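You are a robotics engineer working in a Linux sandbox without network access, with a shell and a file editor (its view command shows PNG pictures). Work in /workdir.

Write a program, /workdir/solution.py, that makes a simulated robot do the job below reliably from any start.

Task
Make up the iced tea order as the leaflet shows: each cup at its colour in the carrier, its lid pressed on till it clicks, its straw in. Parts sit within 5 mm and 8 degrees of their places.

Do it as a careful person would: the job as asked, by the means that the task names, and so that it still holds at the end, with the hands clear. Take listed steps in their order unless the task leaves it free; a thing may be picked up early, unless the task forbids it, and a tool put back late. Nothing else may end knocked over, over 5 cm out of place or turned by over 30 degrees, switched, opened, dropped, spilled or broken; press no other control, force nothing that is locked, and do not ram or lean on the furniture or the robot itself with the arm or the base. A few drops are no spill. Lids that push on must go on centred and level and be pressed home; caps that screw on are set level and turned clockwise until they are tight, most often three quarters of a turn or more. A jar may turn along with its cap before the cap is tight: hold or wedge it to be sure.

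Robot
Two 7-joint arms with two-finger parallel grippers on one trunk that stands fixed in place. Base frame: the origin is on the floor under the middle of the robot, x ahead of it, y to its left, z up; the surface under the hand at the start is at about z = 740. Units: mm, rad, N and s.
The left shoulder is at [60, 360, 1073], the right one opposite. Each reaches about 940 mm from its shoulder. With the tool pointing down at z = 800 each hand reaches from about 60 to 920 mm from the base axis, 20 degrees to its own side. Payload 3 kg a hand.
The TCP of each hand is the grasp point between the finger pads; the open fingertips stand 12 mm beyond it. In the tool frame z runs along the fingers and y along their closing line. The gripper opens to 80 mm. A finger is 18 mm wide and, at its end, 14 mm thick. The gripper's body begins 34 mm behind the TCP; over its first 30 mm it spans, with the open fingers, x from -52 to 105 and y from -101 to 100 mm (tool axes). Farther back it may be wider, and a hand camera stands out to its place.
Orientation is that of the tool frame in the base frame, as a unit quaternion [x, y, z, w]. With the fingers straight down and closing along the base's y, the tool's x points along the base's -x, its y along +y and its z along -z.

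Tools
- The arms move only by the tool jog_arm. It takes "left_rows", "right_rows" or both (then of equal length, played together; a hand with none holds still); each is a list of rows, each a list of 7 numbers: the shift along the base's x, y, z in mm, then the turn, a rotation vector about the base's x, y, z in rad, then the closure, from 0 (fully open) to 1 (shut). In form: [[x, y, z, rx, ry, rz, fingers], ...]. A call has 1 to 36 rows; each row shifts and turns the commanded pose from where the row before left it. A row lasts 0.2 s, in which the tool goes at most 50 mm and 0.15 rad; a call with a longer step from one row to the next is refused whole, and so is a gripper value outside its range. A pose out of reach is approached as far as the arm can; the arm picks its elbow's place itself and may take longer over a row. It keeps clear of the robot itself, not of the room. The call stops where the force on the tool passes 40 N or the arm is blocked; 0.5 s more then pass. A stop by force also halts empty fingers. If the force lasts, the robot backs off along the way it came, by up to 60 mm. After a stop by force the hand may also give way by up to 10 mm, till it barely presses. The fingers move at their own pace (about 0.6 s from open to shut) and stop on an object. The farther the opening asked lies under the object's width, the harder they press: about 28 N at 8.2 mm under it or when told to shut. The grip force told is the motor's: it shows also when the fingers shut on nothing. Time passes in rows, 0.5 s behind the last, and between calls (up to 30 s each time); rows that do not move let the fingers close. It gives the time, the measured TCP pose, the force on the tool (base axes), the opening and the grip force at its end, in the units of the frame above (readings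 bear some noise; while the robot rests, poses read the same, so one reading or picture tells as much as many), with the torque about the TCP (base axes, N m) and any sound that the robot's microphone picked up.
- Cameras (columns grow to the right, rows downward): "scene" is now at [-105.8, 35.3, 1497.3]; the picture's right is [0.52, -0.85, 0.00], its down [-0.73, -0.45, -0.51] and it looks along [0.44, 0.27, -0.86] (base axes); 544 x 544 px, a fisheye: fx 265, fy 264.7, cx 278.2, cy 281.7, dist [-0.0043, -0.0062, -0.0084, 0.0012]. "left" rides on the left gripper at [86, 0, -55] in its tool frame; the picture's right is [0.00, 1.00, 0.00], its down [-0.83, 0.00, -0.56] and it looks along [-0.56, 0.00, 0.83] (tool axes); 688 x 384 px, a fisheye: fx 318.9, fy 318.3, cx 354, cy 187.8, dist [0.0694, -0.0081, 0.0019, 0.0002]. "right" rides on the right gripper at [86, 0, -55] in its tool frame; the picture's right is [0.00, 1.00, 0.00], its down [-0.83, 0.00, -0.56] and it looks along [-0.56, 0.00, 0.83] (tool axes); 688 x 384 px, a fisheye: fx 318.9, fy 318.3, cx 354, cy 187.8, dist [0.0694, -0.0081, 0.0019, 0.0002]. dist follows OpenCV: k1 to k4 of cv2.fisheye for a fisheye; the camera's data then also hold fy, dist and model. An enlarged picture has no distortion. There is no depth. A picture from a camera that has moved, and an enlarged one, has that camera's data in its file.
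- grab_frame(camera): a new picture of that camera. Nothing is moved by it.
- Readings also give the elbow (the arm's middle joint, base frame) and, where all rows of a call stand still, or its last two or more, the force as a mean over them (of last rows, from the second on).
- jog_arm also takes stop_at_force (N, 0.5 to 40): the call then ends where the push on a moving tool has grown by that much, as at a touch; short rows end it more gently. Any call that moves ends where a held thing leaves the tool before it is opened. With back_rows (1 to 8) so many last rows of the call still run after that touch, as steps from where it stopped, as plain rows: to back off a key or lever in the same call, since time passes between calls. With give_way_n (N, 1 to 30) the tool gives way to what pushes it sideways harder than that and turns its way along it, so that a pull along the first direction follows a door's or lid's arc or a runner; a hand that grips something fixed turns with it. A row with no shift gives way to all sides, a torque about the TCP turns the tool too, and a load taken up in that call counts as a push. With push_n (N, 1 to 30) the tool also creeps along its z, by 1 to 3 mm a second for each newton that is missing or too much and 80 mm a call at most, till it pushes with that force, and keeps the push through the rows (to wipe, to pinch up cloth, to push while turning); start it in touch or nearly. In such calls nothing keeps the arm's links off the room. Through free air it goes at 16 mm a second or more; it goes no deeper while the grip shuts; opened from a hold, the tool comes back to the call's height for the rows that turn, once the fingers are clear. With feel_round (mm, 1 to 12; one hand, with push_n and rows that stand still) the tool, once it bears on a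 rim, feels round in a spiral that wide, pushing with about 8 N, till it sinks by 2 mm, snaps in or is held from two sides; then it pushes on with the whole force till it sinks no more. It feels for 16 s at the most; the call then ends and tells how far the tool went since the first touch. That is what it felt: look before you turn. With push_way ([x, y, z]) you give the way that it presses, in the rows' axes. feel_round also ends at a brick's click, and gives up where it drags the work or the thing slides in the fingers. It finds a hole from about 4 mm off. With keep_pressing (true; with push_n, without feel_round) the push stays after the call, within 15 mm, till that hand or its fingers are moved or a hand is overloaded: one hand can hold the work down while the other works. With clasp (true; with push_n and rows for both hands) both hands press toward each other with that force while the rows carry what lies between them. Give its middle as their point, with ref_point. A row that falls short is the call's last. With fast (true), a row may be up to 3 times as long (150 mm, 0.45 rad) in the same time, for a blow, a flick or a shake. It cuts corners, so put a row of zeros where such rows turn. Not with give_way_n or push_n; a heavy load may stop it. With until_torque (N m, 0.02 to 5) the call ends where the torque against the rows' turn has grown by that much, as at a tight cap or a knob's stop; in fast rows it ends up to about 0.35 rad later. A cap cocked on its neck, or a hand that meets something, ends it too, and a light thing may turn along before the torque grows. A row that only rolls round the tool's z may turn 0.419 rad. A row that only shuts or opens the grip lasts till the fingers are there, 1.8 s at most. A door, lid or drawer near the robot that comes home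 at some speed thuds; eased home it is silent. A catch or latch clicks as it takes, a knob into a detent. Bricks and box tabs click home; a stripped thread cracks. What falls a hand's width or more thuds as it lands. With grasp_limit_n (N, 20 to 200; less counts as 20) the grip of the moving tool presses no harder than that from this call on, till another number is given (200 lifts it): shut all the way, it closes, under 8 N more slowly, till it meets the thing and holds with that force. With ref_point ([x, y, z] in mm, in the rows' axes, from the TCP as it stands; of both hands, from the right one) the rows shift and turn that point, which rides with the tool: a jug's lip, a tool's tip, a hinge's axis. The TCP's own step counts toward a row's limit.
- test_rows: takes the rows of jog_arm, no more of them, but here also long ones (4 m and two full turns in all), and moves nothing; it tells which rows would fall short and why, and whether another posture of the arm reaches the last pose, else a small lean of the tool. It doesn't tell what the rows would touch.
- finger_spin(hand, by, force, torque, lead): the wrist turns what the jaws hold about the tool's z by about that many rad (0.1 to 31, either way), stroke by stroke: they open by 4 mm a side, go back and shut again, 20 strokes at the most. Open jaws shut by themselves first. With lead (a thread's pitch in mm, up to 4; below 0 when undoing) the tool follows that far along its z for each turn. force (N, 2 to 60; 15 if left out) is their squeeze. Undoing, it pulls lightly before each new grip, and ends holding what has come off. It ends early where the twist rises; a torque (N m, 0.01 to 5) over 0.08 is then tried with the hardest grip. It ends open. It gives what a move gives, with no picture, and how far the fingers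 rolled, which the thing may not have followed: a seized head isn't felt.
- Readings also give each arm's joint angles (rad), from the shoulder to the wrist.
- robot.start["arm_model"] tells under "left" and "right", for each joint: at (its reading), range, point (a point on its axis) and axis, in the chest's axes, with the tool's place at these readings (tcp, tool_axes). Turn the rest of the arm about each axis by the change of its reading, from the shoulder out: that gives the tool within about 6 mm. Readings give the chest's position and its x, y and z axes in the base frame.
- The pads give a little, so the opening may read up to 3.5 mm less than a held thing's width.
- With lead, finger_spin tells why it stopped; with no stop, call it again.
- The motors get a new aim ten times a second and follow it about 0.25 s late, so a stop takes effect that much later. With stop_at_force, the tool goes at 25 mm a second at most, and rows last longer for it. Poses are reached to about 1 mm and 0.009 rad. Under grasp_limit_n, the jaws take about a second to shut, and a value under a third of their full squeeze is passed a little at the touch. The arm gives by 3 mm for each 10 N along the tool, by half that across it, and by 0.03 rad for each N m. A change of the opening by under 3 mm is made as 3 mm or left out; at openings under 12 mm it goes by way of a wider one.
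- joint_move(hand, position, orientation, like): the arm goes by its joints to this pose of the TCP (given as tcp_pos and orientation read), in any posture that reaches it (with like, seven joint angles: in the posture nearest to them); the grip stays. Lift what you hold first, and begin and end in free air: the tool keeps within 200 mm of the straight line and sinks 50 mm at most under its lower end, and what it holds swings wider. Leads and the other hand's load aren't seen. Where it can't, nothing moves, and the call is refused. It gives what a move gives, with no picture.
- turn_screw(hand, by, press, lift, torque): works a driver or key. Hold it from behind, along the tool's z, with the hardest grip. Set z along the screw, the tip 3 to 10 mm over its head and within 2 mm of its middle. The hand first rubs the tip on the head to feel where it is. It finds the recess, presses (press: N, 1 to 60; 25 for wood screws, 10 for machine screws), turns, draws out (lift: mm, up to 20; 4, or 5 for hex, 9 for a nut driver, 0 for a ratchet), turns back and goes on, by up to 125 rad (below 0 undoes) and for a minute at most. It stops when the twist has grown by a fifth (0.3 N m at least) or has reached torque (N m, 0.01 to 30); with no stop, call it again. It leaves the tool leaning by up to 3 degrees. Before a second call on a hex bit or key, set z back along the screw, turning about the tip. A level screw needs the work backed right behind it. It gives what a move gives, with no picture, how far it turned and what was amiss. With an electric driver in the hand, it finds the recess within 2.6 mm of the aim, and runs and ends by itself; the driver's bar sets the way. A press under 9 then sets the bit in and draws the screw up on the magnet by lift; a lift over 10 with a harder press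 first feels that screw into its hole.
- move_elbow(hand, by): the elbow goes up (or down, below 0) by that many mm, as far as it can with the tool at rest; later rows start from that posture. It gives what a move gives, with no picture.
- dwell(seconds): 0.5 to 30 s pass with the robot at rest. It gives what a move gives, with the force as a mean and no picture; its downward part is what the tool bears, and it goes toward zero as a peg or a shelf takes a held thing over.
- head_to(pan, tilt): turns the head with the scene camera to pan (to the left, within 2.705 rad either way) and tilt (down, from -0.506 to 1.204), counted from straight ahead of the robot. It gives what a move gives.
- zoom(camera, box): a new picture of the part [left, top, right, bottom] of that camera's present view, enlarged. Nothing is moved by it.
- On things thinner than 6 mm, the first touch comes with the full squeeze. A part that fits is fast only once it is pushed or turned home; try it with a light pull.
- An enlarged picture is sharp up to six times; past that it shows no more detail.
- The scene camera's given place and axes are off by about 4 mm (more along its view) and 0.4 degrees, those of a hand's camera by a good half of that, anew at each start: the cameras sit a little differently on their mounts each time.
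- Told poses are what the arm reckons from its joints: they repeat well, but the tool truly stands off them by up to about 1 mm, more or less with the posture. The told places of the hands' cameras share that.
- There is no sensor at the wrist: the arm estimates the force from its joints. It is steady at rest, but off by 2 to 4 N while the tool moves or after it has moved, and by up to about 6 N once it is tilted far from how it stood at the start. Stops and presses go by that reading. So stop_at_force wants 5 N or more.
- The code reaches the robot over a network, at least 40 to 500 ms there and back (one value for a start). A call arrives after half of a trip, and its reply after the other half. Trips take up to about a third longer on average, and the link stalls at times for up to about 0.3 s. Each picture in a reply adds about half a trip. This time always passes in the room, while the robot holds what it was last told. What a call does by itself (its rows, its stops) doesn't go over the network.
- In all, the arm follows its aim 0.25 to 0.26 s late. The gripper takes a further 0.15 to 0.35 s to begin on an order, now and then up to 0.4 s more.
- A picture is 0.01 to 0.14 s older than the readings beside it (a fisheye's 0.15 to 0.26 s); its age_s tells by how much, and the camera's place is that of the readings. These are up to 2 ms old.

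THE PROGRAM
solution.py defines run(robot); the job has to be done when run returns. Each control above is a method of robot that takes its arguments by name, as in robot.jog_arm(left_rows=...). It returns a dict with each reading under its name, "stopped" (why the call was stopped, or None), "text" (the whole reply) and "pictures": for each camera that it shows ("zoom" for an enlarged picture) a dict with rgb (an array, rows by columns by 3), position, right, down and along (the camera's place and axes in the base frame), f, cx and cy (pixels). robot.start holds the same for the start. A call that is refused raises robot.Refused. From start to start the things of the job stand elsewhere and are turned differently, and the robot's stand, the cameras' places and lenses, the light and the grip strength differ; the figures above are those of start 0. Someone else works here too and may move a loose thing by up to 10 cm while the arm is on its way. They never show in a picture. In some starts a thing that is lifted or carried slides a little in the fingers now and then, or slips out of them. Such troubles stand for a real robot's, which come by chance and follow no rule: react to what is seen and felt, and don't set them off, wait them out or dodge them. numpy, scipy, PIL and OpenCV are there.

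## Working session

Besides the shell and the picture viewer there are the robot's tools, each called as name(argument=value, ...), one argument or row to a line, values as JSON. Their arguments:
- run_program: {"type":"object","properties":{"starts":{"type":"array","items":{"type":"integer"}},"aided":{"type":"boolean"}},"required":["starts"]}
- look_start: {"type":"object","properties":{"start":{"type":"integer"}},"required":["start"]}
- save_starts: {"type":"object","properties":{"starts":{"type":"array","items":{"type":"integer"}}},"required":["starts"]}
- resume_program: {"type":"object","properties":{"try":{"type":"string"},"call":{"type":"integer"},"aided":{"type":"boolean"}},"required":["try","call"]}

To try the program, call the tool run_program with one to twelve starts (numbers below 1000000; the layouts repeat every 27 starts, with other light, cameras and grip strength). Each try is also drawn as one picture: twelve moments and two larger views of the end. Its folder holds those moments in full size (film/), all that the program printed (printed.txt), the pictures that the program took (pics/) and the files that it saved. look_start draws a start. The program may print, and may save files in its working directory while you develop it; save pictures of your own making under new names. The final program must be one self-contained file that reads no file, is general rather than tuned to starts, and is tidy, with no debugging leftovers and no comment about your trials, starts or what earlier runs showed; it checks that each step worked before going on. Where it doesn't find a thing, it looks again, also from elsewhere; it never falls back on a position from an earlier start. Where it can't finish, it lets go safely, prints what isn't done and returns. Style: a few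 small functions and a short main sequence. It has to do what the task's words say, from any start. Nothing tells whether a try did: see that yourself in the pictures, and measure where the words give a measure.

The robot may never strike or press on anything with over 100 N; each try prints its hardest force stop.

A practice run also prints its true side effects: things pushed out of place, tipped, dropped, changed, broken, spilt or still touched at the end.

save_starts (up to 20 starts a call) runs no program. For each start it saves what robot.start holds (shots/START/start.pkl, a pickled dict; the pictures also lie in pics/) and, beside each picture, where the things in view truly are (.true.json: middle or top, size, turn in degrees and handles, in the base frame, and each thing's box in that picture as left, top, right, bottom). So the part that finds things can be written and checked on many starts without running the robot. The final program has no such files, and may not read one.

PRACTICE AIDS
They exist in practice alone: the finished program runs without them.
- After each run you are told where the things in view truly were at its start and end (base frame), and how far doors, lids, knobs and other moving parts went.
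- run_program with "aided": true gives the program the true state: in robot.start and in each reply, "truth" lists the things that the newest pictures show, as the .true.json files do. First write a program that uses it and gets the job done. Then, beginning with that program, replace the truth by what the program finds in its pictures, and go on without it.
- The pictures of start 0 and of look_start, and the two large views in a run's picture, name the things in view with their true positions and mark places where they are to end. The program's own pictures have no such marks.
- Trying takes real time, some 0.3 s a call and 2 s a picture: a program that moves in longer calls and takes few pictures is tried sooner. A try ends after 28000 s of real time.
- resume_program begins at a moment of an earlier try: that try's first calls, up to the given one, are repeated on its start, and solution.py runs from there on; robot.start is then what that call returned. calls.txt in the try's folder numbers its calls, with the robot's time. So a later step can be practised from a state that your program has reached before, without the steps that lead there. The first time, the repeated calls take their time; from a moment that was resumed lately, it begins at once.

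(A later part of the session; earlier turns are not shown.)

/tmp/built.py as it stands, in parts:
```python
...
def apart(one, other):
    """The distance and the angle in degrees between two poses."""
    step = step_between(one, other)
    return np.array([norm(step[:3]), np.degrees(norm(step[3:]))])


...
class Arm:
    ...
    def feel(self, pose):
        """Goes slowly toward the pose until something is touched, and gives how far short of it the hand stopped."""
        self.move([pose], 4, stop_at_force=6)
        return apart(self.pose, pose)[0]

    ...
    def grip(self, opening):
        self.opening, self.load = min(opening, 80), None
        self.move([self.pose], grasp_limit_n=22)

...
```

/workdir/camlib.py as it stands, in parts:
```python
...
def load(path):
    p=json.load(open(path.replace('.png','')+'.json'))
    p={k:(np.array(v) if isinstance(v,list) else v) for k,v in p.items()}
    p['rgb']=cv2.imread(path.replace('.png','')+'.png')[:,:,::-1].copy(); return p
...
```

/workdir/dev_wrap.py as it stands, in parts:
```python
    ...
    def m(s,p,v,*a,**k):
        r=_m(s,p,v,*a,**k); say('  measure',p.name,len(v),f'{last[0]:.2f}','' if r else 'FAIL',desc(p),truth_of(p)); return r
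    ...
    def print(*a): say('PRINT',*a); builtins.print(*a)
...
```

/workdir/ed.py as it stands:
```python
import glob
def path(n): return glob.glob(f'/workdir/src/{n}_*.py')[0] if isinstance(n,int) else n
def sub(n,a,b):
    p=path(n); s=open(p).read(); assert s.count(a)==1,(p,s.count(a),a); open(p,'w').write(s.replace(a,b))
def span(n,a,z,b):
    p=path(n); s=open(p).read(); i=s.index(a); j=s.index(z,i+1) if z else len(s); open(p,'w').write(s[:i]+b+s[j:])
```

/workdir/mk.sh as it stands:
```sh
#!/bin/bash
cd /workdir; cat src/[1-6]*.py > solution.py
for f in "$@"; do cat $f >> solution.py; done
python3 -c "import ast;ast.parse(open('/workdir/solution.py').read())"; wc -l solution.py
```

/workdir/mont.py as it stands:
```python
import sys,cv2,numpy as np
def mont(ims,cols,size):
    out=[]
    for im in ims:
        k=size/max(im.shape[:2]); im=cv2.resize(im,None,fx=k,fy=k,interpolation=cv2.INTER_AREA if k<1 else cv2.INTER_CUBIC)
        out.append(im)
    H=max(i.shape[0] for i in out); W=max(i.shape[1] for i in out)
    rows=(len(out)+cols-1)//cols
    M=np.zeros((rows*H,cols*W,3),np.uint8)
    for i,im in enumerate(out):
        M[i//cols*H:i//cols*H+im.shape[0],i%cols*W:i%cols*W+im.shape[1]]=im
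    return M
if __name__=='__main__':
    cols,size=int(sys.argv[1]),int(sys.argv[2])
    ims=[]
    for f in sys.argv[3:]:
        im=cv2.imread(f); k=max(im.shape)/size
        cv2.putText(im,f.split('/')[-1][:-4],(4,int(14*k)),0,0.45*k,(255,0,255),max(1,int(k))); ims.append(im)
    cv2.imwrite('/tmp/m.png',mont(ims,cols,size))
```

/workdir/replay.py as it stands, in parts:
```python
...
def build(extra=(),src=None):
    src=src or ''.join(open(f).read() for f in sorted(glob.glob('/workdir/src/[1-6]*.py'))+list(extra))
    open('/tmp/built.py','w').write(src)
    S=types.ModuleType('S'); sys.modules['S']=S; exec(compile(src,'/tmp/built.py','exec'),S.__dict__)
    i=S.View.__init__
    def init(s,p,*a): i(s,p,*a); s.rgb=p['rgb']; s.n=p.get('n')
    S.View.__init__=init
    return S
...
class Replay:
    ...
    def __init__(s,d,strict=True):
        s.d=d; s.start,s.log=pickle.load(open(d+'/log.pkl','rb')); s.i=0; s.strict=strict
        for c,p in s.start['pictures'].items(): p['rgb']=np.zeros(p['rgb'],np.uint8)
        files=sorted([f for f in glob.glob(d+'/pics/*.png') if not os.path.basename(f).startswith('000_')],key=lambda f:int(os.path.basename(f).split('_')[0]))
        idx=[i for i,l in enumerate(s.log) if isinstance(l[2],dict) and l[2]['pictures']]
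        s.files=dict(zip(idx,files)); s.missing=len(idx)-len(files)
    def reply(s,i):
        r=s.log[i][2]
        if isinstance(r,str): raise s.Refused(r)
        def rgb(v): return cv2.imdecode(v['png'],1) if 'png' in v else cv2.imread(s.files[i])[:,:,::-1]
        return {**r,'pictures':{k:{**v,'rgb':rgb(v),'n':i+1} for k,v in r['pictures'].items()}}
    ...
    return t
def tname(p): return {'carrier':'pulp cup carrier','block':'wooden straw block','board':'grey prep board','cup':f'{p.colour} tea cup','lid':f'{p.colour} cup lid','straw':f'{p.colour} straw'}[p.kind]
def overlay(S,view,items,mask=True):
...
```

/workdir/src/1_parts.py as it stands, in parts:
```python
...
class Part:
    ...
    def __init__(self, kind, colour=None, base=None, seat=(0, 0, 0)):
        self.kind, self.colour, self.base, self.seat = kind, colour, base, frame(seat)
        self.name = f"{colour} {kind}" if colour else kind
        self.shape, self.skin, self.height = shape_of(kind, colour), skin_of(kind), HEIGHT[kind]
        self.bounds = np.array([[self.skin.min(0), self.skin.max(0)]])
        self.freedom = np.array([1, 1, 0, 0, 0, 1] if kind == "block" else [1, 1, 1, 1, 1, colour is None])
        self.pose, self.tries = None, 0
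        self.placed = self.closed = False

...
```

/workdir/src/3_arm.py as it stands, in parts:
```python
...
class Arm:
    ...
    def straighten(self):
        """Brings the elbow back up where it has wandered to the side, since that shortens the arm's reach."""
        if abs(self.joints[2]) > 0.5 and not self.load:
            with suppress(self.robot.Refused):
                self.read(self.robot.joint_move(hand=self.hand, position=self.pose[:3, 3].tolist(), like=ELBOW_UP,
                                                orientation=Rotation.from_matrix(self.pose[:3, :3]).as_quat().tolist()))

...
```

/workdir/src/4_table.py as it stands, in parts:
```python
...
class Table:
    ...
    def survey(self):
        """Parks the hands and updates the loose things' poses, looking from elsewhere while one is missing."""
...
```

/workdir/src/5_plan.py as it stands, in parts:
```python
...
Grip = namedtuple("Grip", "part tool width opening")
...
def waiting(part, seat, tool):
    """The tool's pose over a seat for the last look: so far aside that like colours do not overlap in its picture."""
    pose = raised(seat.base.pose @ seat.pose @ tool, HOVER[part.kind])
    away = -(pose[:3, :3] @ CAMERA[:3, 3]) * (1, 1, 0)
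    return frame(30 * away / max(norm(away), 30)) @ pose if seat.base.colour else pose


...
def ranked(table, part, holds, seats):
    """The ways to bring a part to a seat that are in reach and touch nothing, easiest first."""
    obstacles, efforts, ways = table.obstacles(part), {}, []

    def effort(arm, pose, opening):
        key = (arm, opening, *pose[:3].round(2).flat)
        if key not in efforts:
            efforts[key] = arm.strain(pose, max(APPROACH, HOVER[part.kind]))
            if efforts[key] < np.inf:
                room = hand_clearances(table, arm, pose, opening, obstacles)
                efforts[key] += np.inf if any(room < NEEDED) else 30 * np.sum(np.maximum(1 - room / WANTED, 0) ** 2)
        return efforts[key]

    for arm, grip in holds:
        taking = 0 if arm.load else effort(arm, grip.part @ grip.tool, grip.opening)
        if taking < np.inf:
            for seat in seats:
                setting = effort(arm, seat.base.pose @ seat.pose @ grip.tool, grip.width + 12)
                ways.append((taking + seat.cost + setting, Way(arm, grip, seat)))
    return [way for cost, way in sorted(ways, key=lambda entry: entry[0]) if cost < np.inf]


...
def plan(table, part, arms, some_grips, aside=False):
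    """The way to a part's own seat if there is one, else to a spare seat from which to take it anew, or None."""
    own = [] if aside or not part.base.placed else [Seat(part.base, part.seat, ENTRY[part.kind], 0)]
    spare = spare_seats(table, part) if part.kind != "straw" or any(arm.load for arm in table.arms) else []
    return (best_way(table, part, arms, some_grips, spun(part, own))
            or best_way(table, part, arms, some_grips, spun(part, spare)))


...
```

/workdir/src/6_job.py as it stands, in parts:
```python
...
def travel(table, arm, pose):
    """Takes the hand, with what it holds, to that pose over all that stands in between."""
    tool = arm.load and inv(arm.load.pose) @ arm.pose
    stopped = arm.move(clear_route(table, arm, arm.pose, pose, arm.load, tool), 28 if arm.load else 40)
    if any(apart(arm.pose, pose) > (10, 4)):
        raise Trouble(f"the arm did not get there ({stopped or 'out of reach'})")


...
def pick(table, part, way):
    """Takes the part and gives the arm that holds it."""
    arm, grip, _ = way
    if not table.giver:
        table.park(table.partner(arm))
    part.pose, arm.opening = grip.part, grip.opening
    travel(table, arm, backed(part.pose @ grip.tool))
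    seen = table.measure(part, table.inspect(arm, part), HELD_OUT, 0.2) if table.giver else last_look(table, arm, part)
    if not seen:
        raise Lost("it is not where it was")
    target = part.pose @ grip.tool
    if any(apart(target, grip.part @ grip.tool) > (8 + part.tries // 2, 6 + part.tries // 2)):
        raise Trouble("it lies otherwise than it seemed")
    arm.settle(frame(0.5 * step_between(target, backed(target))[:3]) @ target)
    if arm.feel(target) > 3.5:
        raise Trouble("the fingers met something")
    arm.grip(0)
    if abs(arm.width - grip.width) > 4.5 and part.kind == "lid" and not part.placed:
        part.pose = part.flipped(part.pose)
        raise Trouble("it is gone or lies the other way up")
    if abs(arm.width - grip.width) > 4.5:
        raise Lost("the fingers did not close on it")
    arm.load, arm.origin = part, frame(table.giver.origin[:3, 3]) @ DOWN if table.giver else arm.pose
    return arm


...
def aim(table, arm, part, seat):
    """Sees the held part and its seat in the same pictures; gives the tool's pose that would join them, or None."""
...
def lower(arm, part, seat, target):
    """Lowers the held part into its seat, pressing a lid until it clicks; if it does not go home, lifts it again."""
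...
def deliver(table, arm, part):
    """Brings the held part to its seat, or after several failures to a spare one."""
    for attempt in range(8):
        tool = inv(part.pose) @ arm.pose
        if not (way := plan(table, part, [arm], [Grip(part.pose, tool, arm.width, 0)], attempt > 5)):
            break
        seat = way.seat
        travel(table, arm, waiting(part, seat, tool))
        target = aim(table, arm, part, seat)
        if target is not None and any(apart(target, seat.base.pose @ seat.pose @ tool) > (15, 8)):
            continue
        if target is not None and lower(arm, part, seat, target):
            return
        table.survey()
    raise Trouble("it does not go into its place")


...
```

```bash
cd /workdir && grep -n "block" runs/028_start60/trace.txt | cut -c1-170 | head; grep -A1 "PLAN yellow straw left take\|stopped in row" runs/028_start60/trace.txt | grep -v "zoom\|^--" | tail -8 | cut -c1-150; python3 - <<'E'
import pickle,sys
sys.path.insert(0,'/workdir')
from replay import *
from mont import mont
R=Replay('/workdir/runs/028_start60'); sn=pickle.load(open('/workdir/runs/028_start60/snaps.pkl','rb'))[-1]
print(sn['truth']['wooden straw block']['centre'],sn['truth']['wooden straw block']['yaw'],sn['parts']['block']['pose'].round(2))
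idx=[i for i in range(330,340) if R.log[i][0]=='zoom']
cv2.imwrite('/tmp/m.png',mont([np.ascontiguousarray(R.reply(i)['pictures']['zoom']['rgb'][:,:,::-1]) for i in idx[-2:]],2,500))
E
```

```text
7:  found block [709.2, 58.9, 768.5] t0.0 s93 [0.63]  cpu 1.3
303:PLAN yellow straw right take h80 l84 set h-42 l6 block [-50.   0.   5.] spin -120 cpu 0.9
#419 t844.5 left {'stop_at_force': 6} [684.5, 154.7, 790.1] F [-2.2, 2.8, 1.8] w 28.2 ["stopped in row 5 (left hand): the force on the tool changed by
  feel 22.5 [ 0.8  0.1 22.5]
PLAN yellow straw left take h66 l42 set h-42 l48 yellow lid [  0.   0. -85.] spin -135 cpu 0.6
#432 t872.0 left {'stop_at_force': 6} [685.1, 154.6, 790.2] F [-1.1, 1.8, 0.8] w 28.5 ["stopped in row 5 (left hand): the force on the tool changed by
  feel 22.7 [ 1.3 -0.  22.6]
PLAN yellow straw left take h66 l42 set h-42 l48 yellow lid [  0.   0. -85.] spin -135 cpu 1.0
#445 t901.4 left {'stop_at_force': 6} [683.2, 153.8, 789.8] F [-2.0, 2.1, 1.5] w 28.2 ["stopped in row 5 (left hand): the force on the tool changed by
  feel 21.5 [-0.3 -0.6 21.5]
[710.0, 56.0, 768.0] -87.0 [[-6.0000e-02 -1.0000e+00  0.0000e+00  7.0921e+02]
 [ 1.0000e+00 -6.0000e-02  0.0000e+00  5.8940e+01]
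 [ 0.0000e+00  0.0000e+00  1.0000e+00  7.5200e+02]
 [ 0.0000e+00  0.0000e+00  0.0000e+00  1.0000e+00]]
```

View /tmp/m.png

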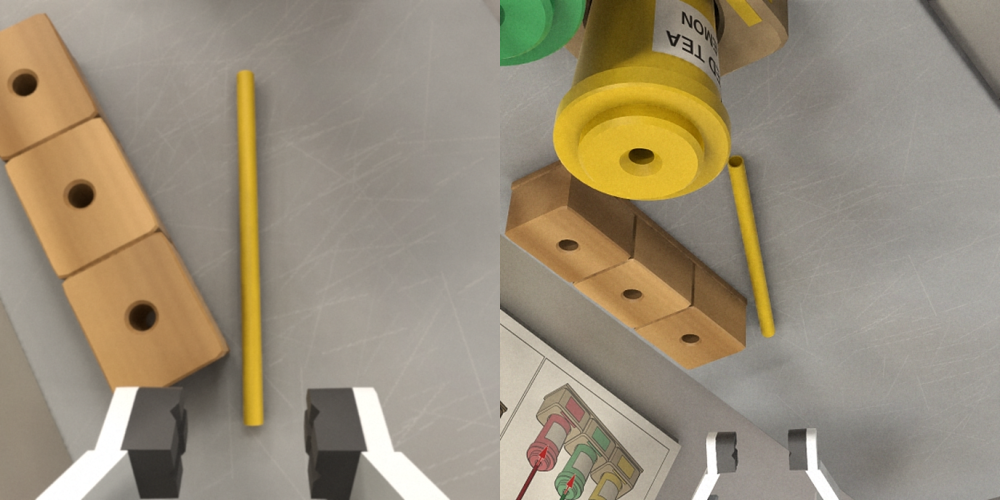

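```bash
cd /workdir && python3 - <<'E'
from ed import *
sub(1,'''        self.pose, self.tries = None, 0
''','''        self.pose, self.tries, self.failed_grips = None, 0, []
''')
sub(5,'''        if taking < np.inf:
            for seat in seats:
''','''        if taking < np.inf:
            taking += 40 * sum(all(apart(grip.part @ grip.tool, pose) < (20, 20)) for pose in part.failed_grips)
            for seat in seats:
''')
sub(6,'''    if arm.feel(target) > 3.5:
''','''    if arm.feel(target) > 3.5:
        part.failed_grips.append(target)
''')
span(6,'''        if not (way := plan(table, part, [arm], [Grip(''','''        table.survey()
    raise''','''        if way := plan(table, part, [arm], [Grip(part.pose, tool, arm.width, 0)], attempt > 5):
            seat = way.seat
            travel(table, arm, waiting(part, seat, tool))
            target = aim(table, arm, part, seat)
            if target is not None and any(apart(target, seat.base.pose @ seat.pose @ tool) > (15, 8)):
                continue
            if target is not None and lower(arm, part, seat, target):
                return
''')
sub(3,'''if abs(self.joints[2]) > 0.5 and not self.load:''','''if abs(self.joints[2]) > 0.5:''')
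E
sed -n '/^def ranked/,/^def plan/p' src/5_plan.py
```

```text
def ranked(table, part, holds, seats):
    """The ways to bring a part to a seat that are in reach and touch nothing, easiest first."""
    obstacles, efforts, ways = table.obstacles(part), {}, []

    def effort(arm, pose, opening):
        key = (arm, opening, *pose[:3].round(2).flat)
        if key not in efforts:
            efforts[key] = arm.strain(pose, max(APPROACH, HOVER[part.kind]))
            if efforts[key] < np.inf:
                room = hand_clearances(table, arm, pose, opening, obstacles)
                efforts[key] += np.inf if any(room < NEEDED) else 30 * np.sum(np.maximum(1 - room / WANTED, 0) ** 2)
        return efforts[key]

    for arm, grip in holds:
        taking = 0 if arm.load else effort(arm, grip.part @ grip.tool, grip.opening)
        if taking < np.inf:
            taking += 40 * sum(all(apart(grip.part @ grip.tool, pose) < (20, 20)) for pose in part.failed_grips)
            for seat in seats:
                setting = effort(arm, seat.base.pose @ seat.pose @ grip.tool, grip.width + 12)
                ways.append((taking + seat.cost + setting, Way(arm, grip, seat)))
    return [way for cost, way in sorted(ways, key=lambda entry: entry[0]) if cost < np.inf]


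def best_way(table, part, arms, some_grips, seats):
    """The easiest way that the arm can really follow, or None."""
    ways = ranked(table, part, itertools.product(arms, some_grips), seats) if seats else []
    for arm, grip, seat in (ways[rank ** 2] for rank in range(20) if rank ** 2 < len(ways)):
        taking, setting = grip.part @ grip.tool, seat.base.pose @ seat.pose @ grip.tool
        poses = [] if arm.load else clear_route(table, arm, arm.pose, backed(taking)) + [taking]
        if not table.giver:
            poses += clear_route(table, arm, taking, waiting(part, seat, grip.tool), part, grip.tool) + [setting]
        if arm.can_follow(poses):
            return Way(arm, grip, seat)
    return None


def plan(table, part, arms, some_grips, aside=False):
```

```bash
cd /workdir && ./mk.sh dev_wrap.py
```

```text
1326 solution.py
```

run_program(
  starts=[82,83,84,85,86,87,88,89,90,91,92,93],
  aided=true,
)

```text
start 82: the program ran to its end; ended at 463 s after 264 calls; force stops 0; side effects: none; picture: runs/029_start82/film.png
truly, at the start (base frame, mm): pulp cup carrier middle [598.0, 38.0, 771.0], turned 136.0 degrees; yellow tea cup middle [792.0, 234.0, 800.0], turned -119.0 degrees; yellow straw middle [768.0, 71.0, 832.0], turned -89.0 degrees; green tea cup middle [700.0, 401.0, 800.0], turned -12.0 degrees; green straw middle [770.0, 21.0, 832.0], turned -89.0 degrees; red tea cup middle [662.0, 220.0, 800.0], turned -15.0 degrees; red straw middle [767.0, 121.0, 832.0], turned -89.0 degrees; yellow cup lid middle [722.0, -231.0, 760.0], turned 41.0 degrees; green cup lid middle [795.0, -117.0, 760.0], turned 0.0 degrees; red cup lid middle [611.0, -126.0, 760.0], turned 87.0 degrees; grey prep board middle [693.0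, 69.0, 746.0], turned -89.0 degrees
truly, at the end (base frame, mm): pulp cup carrier middle [665.0, 50.0, 771.0], turned -89.0 degrees; yellow tea cup middle [664.0, 135.0, 804.0], turned -88.0 degrees; yellow straw middle [663.0, 135.0, 835.0], turned -88.0 degrees; green tea cup middle [666.0, 51.0, 804.0], turned -89.0 degrees; green straw middle [666.0, 51.0, 835.0], turned -87.0 degrees; red tea cup middle [666.0, -33.0, 804.0], turned -89.0 degrees; red straw middle [666.0, -33.0, 835.0], turned -88.0 degrees; yellow cup lid middle [664.0, 135.0, 853.0], turned 64.0 degrees; green cup lid middle [666.0, 51.0, 853.0], turned 25.0 degrees; red cup lid middle [666.0, -33.0, 853.0], turned 69.0 degrees
The order is made up.
calls 264 cpu 106

start 83: the program ran to its end; ended at 465 s after 280 calls; force stops 0; side effects: none; picture: runs/029_start83/film.png
truly, at the start (base frame, mm): pulp cup carrier middle [549.0, -39.0, 770.0], turned 83.0 degrees; yellow tea cup middle [804.0, 151.0, 800.0], turned -79.0 degrees; yellow straw middle [760.0, -20.0, 832.0], turned -92.0 degrees; green tea cup middle [694.0, 317.0, 800.0], turned 37.0 degrees; green straw middle [758.0, -70.0, 832.0], turned -92.0 degrees; red tea cup middle [600.0, 157.0, 800.0], turned -137.0 degrees; red straw middle [761.0, 30.0, 832.0], turned -92.0 degrees; yellow cup lid middle [687.0, -352.0, 760.0], turned -169.0 degrees; green cup lid middle [720.0, -153.0, 760.0], turned 87.0 degrees; red cup lid middle [619.0, -216.0, 760.0], turned -92.0 degrees; grey prep board middle [685.0, -18.0, 746.0], turned -92.0 degrees; wooden straw block middle [760.0, -20.0, 768.0], turned -92.0 degrees
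truly, at the end (base frame, mm): pulp cup carrier middle [631.0, -18.0, 771.0], turned -92.0 degrees; yellow tea cup middle [635.0, 65.0, 804.0], turned -92.0 degrees; yellow straw middle [635.0, 65.0, 835.0], turned -68.0 degrees; green tea cup middle [632.0, -18.0, 804.0], turned -93.0 degrees; green straw middle [631.0, -18.0, 835.0], turned -109.0 degrees; red tea cup middle [629.0, -102.0, 804.0], turned -91.0 degrees; red straw middle [629.0, -102.0, 835.0], turned -68.0 degrees; yellow cup lid middle [635.0, 65.0, 853.0], turned -131.0 degrees; green cup lid middle [632.0, -18.0, 853.0], turned 98.0 degrees; red cup lid middle [629.0, -102.0, 853.0], turned -123.0 degrees
yellow straw: it lies otherwise than it seemed
The order is made up.
calls 280 cpu 99

start 84: the program ran to its end; ended at 514 s after 277 calls; force stops 0; side effects: none; picture: runs/029_start84/film.png
truly, at the start (base frame, mm): pulp cup carrier middle [587.0, 132.0, 771.0], turned 21.0 degrees; yellow tea cup middle [795.0, 293.0, 800.0], turned 59.0 degrees; yellow straw middle [777.0, 111.0, 832.0], turned -90.0 degrees; green tea cup middle [711.0, 442.0, 800.0], turned 27.0 degrees; green straw middle [777.0, 61.0, 832.0], turned -90.0 degrees; red tea cup middle [639.0, 285.0, 800.0], turned -63.0 degrees; red straw middle [778.0, 161.0, 832.0], turned -90.0 degrees; yellow cup lid middle [697.0, -218.0, 760.0], turned 44.0 degrees; green cup lid middle [782.0, -24.0, 760.0], turned 91.0 degrees; red cup lid middle [573.0, -126.0, 760.0], turned 11.0 degrees; grey prep board middle [702.0, 111.0, 746.0], turned -90.0 degrees; wooden straw block middle [777.0, 111.0, 768.0], turned -90.0 degrees; cucumber round middle [839.0, -160.0, 1466.0], turned -86.0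 degrees; cucumber round middle [839.0, -250.0, 1466.0], turned -89.0 degrees; cherry tomato middle [839.0, -65.0, 1473.0], turned -90.0 degrees
truly, at the end (base frame, mm): pulp cup carrier middle [661.0, 73.0, 771.0], turned -91.0 degrees; yellow tea cup middle [663.0, 158.0, 804.0], turned -89.0 degrees; yellow straw middle [662.0, 158.0, 835.0], turned -91.0 degrees; green tea cup middle [662.0, 74.0, 804.0], turned -92.0 degrees; green straw middle [662.0, 74.0, 835.0], turned -77.0 degrees; red tea cup middle [661.0, -11.0, 804.0], turned -91.0 degrees; red straw middle [661.0, -10.0, 835.0], turned -92.0 degrees; yellow cup lid middle [663.0, 158.0, 853.0], turned 58.0 degrees; green cup lid middle [662.0, 74.0, 853.0], turned 89.0 degrees; red cup lid middle [661.0, -11.0, 853.0], turned 15.0 degrees
red cup: it lies otherwise than it seemed
The order is made up.
calls 277 cpu 102

start 85: the program ran to its end; ended at 589 s after 357 calls; force stops 0; side effects: none; picture: runs/029_start85/film.png
truly, at the start (base frame, mm): pulp cup carrier middle [590.0, 133.0, 771.0], turned -121.0 degrees; yellow tea cup middle [775.0, 258.0, 800.0], turned -75.0 degrees; yellow straw middle [768.0, 122.0, 832.0], turned -88.0 degrees; green tea cup middle [682.0, 419.0, 800.0], turned -88.0 degrees; green straw middle [770.0, 72.0, 832.0], turned -88.0 degrees; red tea cup middle [579.0, 320.0, 800.0], turned 82.0 degrees; red straw middle [766.0, 172.0, 832.0], turned -88.0 degrees; yellow cup lid middle [728.0, -198.0, 760.0], turned -63.0 degrees; green cup lid middle [771.0, -78.0, 760.0], turned -88.0 degrees; red cup lid middle [589.0, -111.0, 760.0], turned 80.0 degrees; grey prep board middle [693.0, 119.0, 746.0], turned -88.0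 degrees; wooden straw block middle [768.0, 122.0, 768.0], turned -88.0 degrees
truly, at the end (base frame, mm): pulp cup carrier middle [649.0, -116.0, 771.0], turned -88.0 degrees; yellow tea cup middle [647.0, -32.0, 804.0], turned -88.0 degrees; yellow straw middle [647.0, -33.0, 835.0], turned -101.0 degrees; green tea cup middle [650.0, -115.0, 804.0], turned -88.0 degrees; green straw middle [650.0, -115.0, 835.0], turned -89.0 degrees; red tea cup middle [652.0, -201.0, 804.0], turned -87.0 degrees; red straw middle [652.0, -200.0, 835.0], turned -45.0 degrees; yellow cup lid middle [647.0, -32.0, 853.0], turned 170.0 degrees; green cup lid middle [650.0, -115.0, 853.0], turned -55.0 degrees; red cup lid middle [652.0, -201.0, 853.0], turned 87.0 degrees
yellow lid: it slipped out of the fingers
yellow lid: no hand could get at it
yellow lid: it lies otherwise than it seemed
The order is made up.
calls 357 cpu 118

start 86: the program ran to its end; ended at 518 s after 270 calls; force stops 0; side effects: none; picture: runs/029_start86/film.png
truly, at the start (base frame, mm): pulp cup carrier middle [623.0, 47.0, 771.0], turned -111.0 degrees; yellow tea cup middle [808.0, 220.0, 800.0], turned 10.0 degrees; yellow straw middle [786.0, 46.0, 832.0], turned -90.0 degrees; green tea cup middle [742.0, 346.0, 800.0], turned -111.0 degrees; green straw middle [786.0, -4.0, 832.0], turned -90.0 degrees; red tea cup middle [621.0, 268.0, 800.0], turned 150.0 degrees; red straw middle [786.0, 96.0, 832.0], turned -90.0 degrees; yellow cup lid middle [712.0, -254.0, 760.0], turned -90.0 degrees; green cup lid middle [803.0, -117.0, 760.0], turned -154.0 degrees; red cup lid middle [656.0, -136.0, 760.0], turned -180.0 degrees; grey prep board middle [711.0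, 46.0, 746.0], turned -90.0 degrees
truly, at the end (base frame, mm): pulp cup carrier middle [654.0, 64.0, 771.0], turned -90.0 degrees; yellow tea cup middle [655.0, 148.0, 804.0], turned -90.0 degrees; yellow straw middle [655.0, 148.0, 835.0], turned -75.0 degrees; green tea cup middle [655.0, 64.0, 804.0], turned -90.0 degrees; green straw middle [655.0, 64.0, 835.0], turned -75.0 degrees; red tea cup middle [655.0, -19.0, 804.0], turned -91.0 degrees; red straw middle [655.0, -19.0, 835.0], turned -90.0 degrees; yellow cup lid middle [655.0, 148.0, 853.0], turned -47.0 degrees; green cup lid middle [655.0, 64.0, 853.0], turned -146.0 degrees; red cup lid middle [655.0, -19.0, 853.0], turned 148.0 degrees
green cup: it lies otherwise than it seemed
The order is made up.
calls 270 cpu 102

start 87: the program ran to its end; ended at 506 s after 278 calls; force stops 0; side effects: none; picture: runs/029_start87/film.png
truly, at the start (base frame, mm): pulp cup carrier middle [542.0, 16.0, 771.0], turned 51.0 degrees; yellow tea cup middle [722.0, 202.0, 800.0], turned -60.0 degrees; yellow straw middle [710.0, 59.0, 832.0], turned -87.0 degrees; green tea cup middle [650.0, 404.0, 800.0], turned -29.0 degrees; green straw middle [713.0, 9.0, 832.0], turned -87.0 degrees; red tea cup middle [602.0, 266.0, 800.0], turned 86.0 degrees; red straw middle [707.0, 109.0, 832.0], turned -87.0 degrees; yellow cup lid middle [652.0, -244.0, 760.0], turned -87.0 degrees; green cup lid middle [726.0, -125.0, 760.0], turned -27.0 degrees; red cup lid middle [619.0, -164.0, 760.0], turned -164.0 degrees; wooden straw block middle [710.0, 59.0, 768.0], turned -87.0 degrees; grey prep board middle [635.0, 55.0, 746.0], turned -87.0 degrees; cucumber round middle [789.0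, -210.0, 1466.0], turned -86.0 degrees; cucumber round middle [789.0, -300.0, 1466.0], turned -89.0 degrees; iced tea leaflet middle [913.0, 61.0, 873.0], turned -90.0 degrees; frankfurter piece middle [789.0, 195.0, 1470.0], turned -91.0 degrees
truly, at the end (base frame, mm): pulp cup carrier middle [579.0, 49.0, 771.0], turned -87.0 degrees; yellow tea cup middle [575.0, 133.0, 804.0], turned -88.0 degrees; yellow straw middle [575.0, 132.0, 835.0], turned -84.0 degrees; green tea cup middle [580.0, 50.0, 804.0], turned -86.0 degrees; green straw middle [580.0, 49.0, 835.0], turned -69.0 degrees; red tea cup middle [584.0, -34.0, 804.0], turned -87.0 degrees; red straw middle [584.0, -34.0, 835.0], turned -98.0 degrees; yellow cup lid middle [575.0, 133.0, 853.0], turned -54.0 degrees; green cup lid middle [580.0, 50.0, 853.0], turned -29.0 degrees; red cup lid middle [584.0, -34.0, 853.0], turned 162.0 degrees
red cup: it slipped out of the fingers
The order is made up.
calls 278 cpu 109

start 88: the program ran to its end; ended at 401 s after 255 calls; force stops 0; side effects: none; picture: runs/029_start88/film.png
truly, at the start (base frame, mm): pulp cup carrier middle [679.0, 115.0, 771.0], turned -89.0 degrees; yellow tea cup middle [773.0, 261.0, 800.0], turned 179.0 degrees; yellow straw middle [809.0, 116.0, 832.0], turned -89.0 degrees; green tea cup middle [740.0, 431.0, 800.0], turned 36.0 degrees; green straw middle [810.0, 66.0, 832.0], turned -89.0 degrees; red tea cup middle [672.0, 315.0, 800.0], turned -89.0 degrees; red straw middle [809.0, 166.0, 832.0], turned -89.0 degrees; yellow cup lid middle [741.0, -236.0, 760.0], turned 18.0 degrees; green cup lid middle [785.0, -61.0, 760.0], turned 168.0 degrees; red cup lid middle [659.0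, -103.0, 760.0], turned 90.0 degrees; grey prep board middle [734.0, 116.0, 746.0], turned -89.0 degrees
truly, at the end (base frame, mm): pulp cup carrier middle [680.0, 116.0, 771.0], turned -89.0 degrees; yellow tea cup middle [680.0, 200.0, 804.0], turned -90.0 degrees; yellow straw middle [680.0, 200.0, 835.0], turned -74.0 degrees; green tea cup middle [681.0, 117.0, 804.0], turned -89.0 degrees; green straw middle [680.0, 117.0, 835.0], turned -59.0 degrees; red tea cup middle [682.0, 33.0, 804.0], turned -89.0 degrees; red straw middle [682.0, 32.0, 835.0], turned -89.0 degrees; yellow cup lid middle [680.0, 200.0, 853.0], turned 46.0 degrees; green cup lid middle [681.0, 117.0, 853.0], turned -154.0 degrees; red cup lid middle [682.0, 33.0, 853.0], turned 82.0 degrees
The order is made up.
calls 255 cpu 80

start 89: the program ran to its end; ended at 549 s after 282 calls; force stops 0; side effects: none; picture: runs/029_start89/film.png
truly, at the start (base frame, mm): pulp cup carrier middle [641.0, 164.0, 771.0], turned -80.0 degrees; yellow tea cup middle [854.0, 316.0, 800.0], turned 35.0 degrees; yellow straw middle [815.0, 140.0, 832.0], turned -90.0 degrees; green tea cup middle [789.0, 482.0, 800.0], turned -144.0 degrees; green straw middle [815.0, 90.0, 832.0], turned -90.0 degrees; red tea cup middle [544.0, 370.0, 765.0], turned 89.0 degrees; red straw middle [815.0, 190.0, 832.0], turned -90.0 degrees; yellow cup lid middle [780.0, -142.0, 760.0], turned 12.0 degrees; green cup lid middle [811.0, -48.0, 760.0], turned -169.0 degrees; red cup lid middle [653.0, -95.0, 760.0], turned -13.0 degrees; grey prep board middle [740.0, 140.0, 746.0], turned -90.0 degrees
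truly, at the end (base frame, mm): pulp cup carrier middle [682.0, 140.0, 771.0], turned -90.0 degrees; yellow tea cup middle [683.0, 223.0, 804.0], turned -90.0 degrees; yellow straw middle [683.0, 223.0, 835.0], turned -76.0 degrees; green tea cup middle [683.0, 141.0, 804.0], turned -91.0 degrees; green straw middle [683.0, 140.0, 835.0], turned -136.0 degrees; red tea cup middle [682.0, 56.0, 804.0], turned -90.0 degrees; red straw middle [682.0, 56.0, 835.0], turned -60.0 degrees; yellow cup lid middle [683.0, 223.0, 853.0], turned 39.0 degrees; green cup lid middle [683.0, 141.0, 853.0], turned -140.0 degrees; red cup lid middle [682.0, 56.0, 853.0], turned -20.0 degrees
yellow straw: it lies otherwise than it seemed
The order is made up.
calls 282 cpu 92

start 90: the program ran to its end; ended at 502 s after 282 calls; force stops 0; side effects: none; picture: runs/029_start90/film.png
truly, at the start (base frame, mm): pulp cup carrier middle [537.0, 134.0, 771.0], turned -44.0 degrees; yellow tea cup middle [751.0, 338.0, 800.0], turned 86.0 degrees; yellow straw middle [712.0, 120.0, 832.0], turned -89.0 degrees; green tea cup middle [680.0, 478.0, 800.0], turned 117.0 degrees; green straw middle [714.0, 71.0, 832.0], turned -89.0 degrees; red tea cup middle [530.0, 328.0, 800.0], turned -140.0 degrees; red straw middle [711.0, 170.0, 832.0], turned -89.0 degrees; yellow cup lid middle [674.0, -191.0, 760.0], turned 29.0 degrees; green cup lid middle [760.0, -69.0, 760.0], turned 85.0 degrees; red cup lid middle [528.0, -68.0, 760.0], turned 98.0 degrees; grey prep board middle [637.0, 119.0, 746.0], turned -89.0 degrees; wooden straw block middle [712.0, 121.0, 768.0], turned -89.0 degrees; iced tea leaflet middle [918.0, 172.0, 873.0], turned -91.0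 degrees; cucumber round middle [789.0, -200.0, 1466.0], turned -89.0 degrees
truly, at the end (base frame, mm): pulp cup carrier middle [598.0, 137.0, 771.0], turned -89.0 degrees; yellow tea cup middle [598.0, 222.0, 804.0], turned -89.0 degrees; yellow straw middle [597.0, 221.0, 835.0], turned -88.0 degrees; green tea cup middle [599.0, 138.0, 804.0], turned -89.0 degrees; green straw middle [599.0, 138.0, 835.0], turned -87.0 degrees; red tea cup middle [601.0, 52.0, 804.0], turned -88.0 degrees; red straw middle [600.0, 52.0, 835.0], turned -87.0 degrees; yellow cup lid middle [598.0, 222.0, 853.0], turned 57.0 degrees; green cup lid middle [599.0, 138.0, 853.0], turned 128.0 degrees; red cup lid middle [601.0, 52.0, 853.0], turned 117.0 degrees
red lid: it is gone or lies the other way up
The order is made up.
calls 282 cpu 100

start 91: the program ran to its end; ended at 505 s after 302 calls; force stops 0; side effects: none; picture: runs/029_start91/film.png
truly, at the start (base frame, mm): pulp cup carrier middle [689.0, 92.0, 771.0], turned -92.0 degrees; yellow tea cup middle [839.0, 252.0, 800.0], turned 73.0 degrees; yellow straw middle [819.0, 87.0, 832.0], turned -92.0 degrees; green tea cup middle [719.0, 307.0, 800.0], turned 134.0 degrees; green straw middle [817.0, 37.0, 832.0], turned -92.0 degrees; red tea cup middle [540.0, 293.0, 765.0], turned 68.0 degrees; red straw middle [821.0, 137.0, 832.0], turned -92.0 degrees; yellow cup lid middle [758.0, -198.0, 760.0], turned 74.0 degrees; green cup lid middle [777.0, -100.0, 760.0], turned 148.0 degrees; red cup lid middle [625.0, -95.0, 760.0], turned 83.0 degrees; grey prep board middle [744.0, 90.0, 746.0], turned -92.0 degrees; wooden straw block middle [819.0, 87.0, 768.0], turned -92.0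 degrees
truly, at the end (base frame, mm): pulp cup carrier middle [690.0, 92.0, 771.0], turned -92.0 degrees; yellow tea cup middle [693.0, 176.0, 804.0], turned -92.0 degrees; yellow straw middle [693.0, 176.0, 835.0], turned -79.0 degrees; green tea cup middle [691.0, 92.0, 804.0], turned -93.0 degrees; green straw middle [691.0, 92.0, 835.0], turned -65.0 degrees; red tea cup middle [688.0, 8.0, 804.0], turned -92.0 degrees; red straw middle [688.0, 8.0, 835.0], turned -94.0 degrees; yellow cup lid middle [693.0, 176.0, 853.0], turned 124.0 degrees; green cup lid middle [691.0, 92.0, 853.0], turned -168.0 degrees; red cup lid middle [688.0, 8.0, 853.0], turned 89.0 degrees
yellow lid: it is gone or lies the other way up
The order is made up.
calls 302 cpu 94

start 92: the program ran to its end; ended at 533 s after 269 calls; force stops 0; side effects: none; picture: runs/029_start92/film.png
truly, at the start (base frame, mm): pulp cup carrier middle [567.0, 187.0, 771.0], turned -143.0 degrees; yellow tea cup middle [786.0, 397.0, 800.0], turned 55.0 degrees; yellow straw middle [758.0, 213.0, 832.0], turned -89.0 degrees; green tea cup middle [726.0, 553.0, 800.0], turned 137.0 degrees; green straw middle [759.0, 163.0, 832.0], turned -89.0 degrees; red tea cup middle [660.0, 415.0, 800.0], turned 32.0 degrees; red straw middle [756.0, 263.0, 832.0], turned -89.0 degrees; yellow cup lid middle [707.0, -107.0, 760.0], turned -39.0 degrees; green cup lid middle [803.0, 75.0, 760.0], turned 105.0 degrees; red cup lid middle [646.0, 32.0, 760.0], turned -94.0 degrees; grey prep board middle [683.0, 211.0, 746.0], turned -89.0 degrees; wooden straw block middle [757.0, 213.0, 768.0], turned -89.0 degrees
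truly, at the end (base frame, mm): pulp cup carrier middle [600.0, 227.0, 771.0], turned -89.0 degrees; yellow tea cup middle [599.0, 310.0, 804.0], turned -90.0 degrees; yellow straw middle [599.0, 310.0, 835.0], turned -73.0 degrees; green tea cup middle [601.0, 228.0, 804.0], turned -89.0 degrees; green straw middle [601.0, 227.0, 835.0], turned -72.0 degrees; red tea cup middle [602.0, 143.0, 804.0], turned -89.0 degrees; red straw middle [602.0, 144.0, 835.0], turned -88.0 degrees; yellow cup lid middle [599.0, 310.0, 853.0], turned -40.0 degrees; green cup lid middle [601.0, 228.0, 853.0], turned 74.0 degrees; red cup lid middle [602.0, 143.0, 853.0], turned -79.0 degrees
The order is made up.
calls 269 cpu 90

start 93: the program ran to its end; ended at 459 s after 273 calls; force stops 0; side effects: none; picture: runs/029_start93/film.png
truly, at the start (base frame, mm): pulp cup carrier middle [524.0, 63.0, 771.0], turned -43.0 degrees; yellow tea cup middle [710.0, 240.0, 800.0], turned -120.0 degrees; yellow straw middle [705.0, 56.0, 832.0], turned -89.0 degrees; green tea cup middle [650.0, 418.0, 800.0], turned -60.0 degrees; green straw middle [706.0, 6.0, 832.0], turned -89.0 degrees; red tea cup middle [554.0, 237.0, 800.0], turned 116.0 degrees; red straw middle [704.0, 106.0, 832.0], turned -89.0 degrees; yellow cup lid middle [684.0, -235.0, 760.0], turned 39.0 degrees; green cup lid middle [750.0, -102.0, 760.0], turned -155.0 degrees; red cup lid middle [557.0, -136.0, 760.0], turned 164.0 degrees; grey prep board middle [630.0, 55.0, 746.0], turned -89.0 degrees; wooden straw block middle [705.0, 56.0, 768.0], turned -89.0 degrees; cucumber round middle [789.0, -160.0, 1466.0], turned -86.0 degrees
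truly, at the end (base frame, mm): pulp cup carrier middle [569.0, 54.0, 771.0], turned -89.0 degrees; yellow tea cup middle [568.0, 138.0, 804.0], turned -89.0 degrees; yellow straw middle [568.0, 137.0, 835.0], turned -89.0 degrees; green tea cup middle [569.0, 55.0, 804.0], turned -88.0 degrees; green straw middle [568.0, 54.0, 835.0], turned -88.0 degrees; red tea cup middle [572.0, -29.0, 804.0], turned -87.0 degrees; red straw middle [571.0, -29.0, 835.0], turned -103.0 degrees; yellow cup lid middle [568.0, 138.0, 853.0], turned 77.0 degrees; green cup lid middle [569.0, 55.0, 853.0], turned -107.0 degrees; red cup lid middle [572.0, -29.0, 853.0], turned 127.0 degrees
green cup: it lies otherwise than it seemed
The order is made up.
calls 273 cpu 106
```

```bash
cd /workdir && for s in 90 91 83 89; do grep -v "zoom\|align" runs/029_start$s/trace.txt | grep -B4 -A3 "PRINT.*\(gone\|otherwise\)" | cut -c1-150; echo; done
```

```text
  measure red lid 1 1.00  [528.1, -67.8, 759.9] t0.0 s-103 | err [0.1, 0.2, -0.1] T t0 y98.0
#120 t226.2 right {'stop_at_force': 6} [528.3, -68.3, 773.8] F [-0.4, 0.4, 1.4] w 57.6 []
  feel 0.5 [ 0.2 -0.5  0.2]
#121 t228.9 right {'grasp_limit_n': 22} [528.3, -68.3, 773.9] F [-0.3, 0.4, 1.3] w 0.0 []
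PRINT red lid: it is gone or lies the other way up
#122 t230.4 right {'grasp_limit_n': 22} [528.3, -68.3, 773.9] F [-0.4, 0.5, 1.3] w 27.9 []
  found red lid [563.9, -131.2, 760.0] t0.0 s-103 [0.95] | err [1.9, -0.2, 0.0] T t0 y103.0 cpu 1.3
PLAN red lid left take h-43 l0 set h-29 l0 red cup [ 0.  0. 89.] spin 0 cpu 2.3

  measure yellow lid 1 0.98  [678.8, -129.7, 759.3] t0.0 s28 | err [0.8, 0.3, -0.7] T t0 y102.0
#178 t311.6 left {'stop_at_force': 6} [678.7, -130.2, 773.9] F [1.1, -1.3, 1.3] w 58.0 []
  feel 0.6 [-0.6  0.2  0.2]
#179 t314.4 left {'grasp_limit_n': 22} [678.7, -130.1, 774.0] F [1.1, -1.3, 1.3] w 0.0 []
PRINT yellow lid: it is gone or lies the other way up
#180 t315.9 left {'grasp_limit_n': 22} [678.7, -130.1, 774.0] F [1.1, -1.3, 1.2] w 27.9 []
  found yellow lid [737.9, -135.4, 760.0] t0.0 s-102 [0.96] | err [-1.1, -1.4, 0.0] T t0 y103.0 cpu 0.9
#187 right hand would fall short: row 12, 13 (row 12: the arm is stretched; short by 4.0 mm and 0.0 rad; another posture of the arm reaches the last p

CONFIRM green straw True [631.2, -18.6, 835.1] t0.4 s-92 | err [0.2, -0.6, 0.1] T t0 y-109.0
PLAN yellow straw right take h30 l6 set h43 l6 yellow lid [  0.   0. -85.] spin 105 cpu 1.1
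  measure carrier 1 0.94  [630.3, -18.1, 771.0] t0.0 s-92 | err [-0.7, -0.1, -0.0] T t0 y-92.0
  measure yellow straw 2 1.00  [758.5, -20.7, 831.4] t0.0 s0 | err [-0.5, -0.7, -0.6] T t0 y-91.0
PRINT yellow straw: it lies otherwise than it seemed
PLAN yellow straw right take h20 l6 set h43 l6 yellow lid [  0.   0. -85.] spin 15 cpu 1.3
  measure carrier 1 0.96  [631.1, -18.7, 771.0] t0.0 s-92 | err [0.1, -0.7, 0.0] T t0 y-92.0
  measure yellow straw 2 0.99  [758.9, -20.8, 831.2] t0.0 s-100 | err [-0.1, -0.8, -0.8] T t0 y-91.0

CONFIRM green straw True [682.1, 140.7, 835.0] t0.1 s-90 | err [-0.9, 0.7, -0.0] T t0 y-136.0
PLAN yellow straw left take h-15 l6 set h-15 l6 yellow lid [  0.   0. -85.] spin 90 cpu 0.6
  measure carrier 1 0.95  [681.2, 140.9, 771.0] t0.0 s-90 | err [-0.8, 0.9, -0.0] T t0 y-90.0
  measure yellow straw 2 0.93  [815.1, 139.9, 829.9] t0.0 s-0 | err [0.1, -0.1, -2.1] T t0 y-90.0
PRINT yellow straw: it lies otherwise than it seemed
PLAN yellow straw left take h-30 l6 set h-15 l6 yellow lid [  0.   0. -85.] spin 0 cpu 0.7
  measure carrier 1 0.87  [681.5, 140.7, 771.0] t0.0 s-90 | err [-0.5, 0.7, 0.0] T t0 y-90.0
  measure yellow straw 2 0.95  [815.3, 139.8, 832.2] t0.0 s-105 | err [0.3, -0.2, 0.2] T t0 y-90.0
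```

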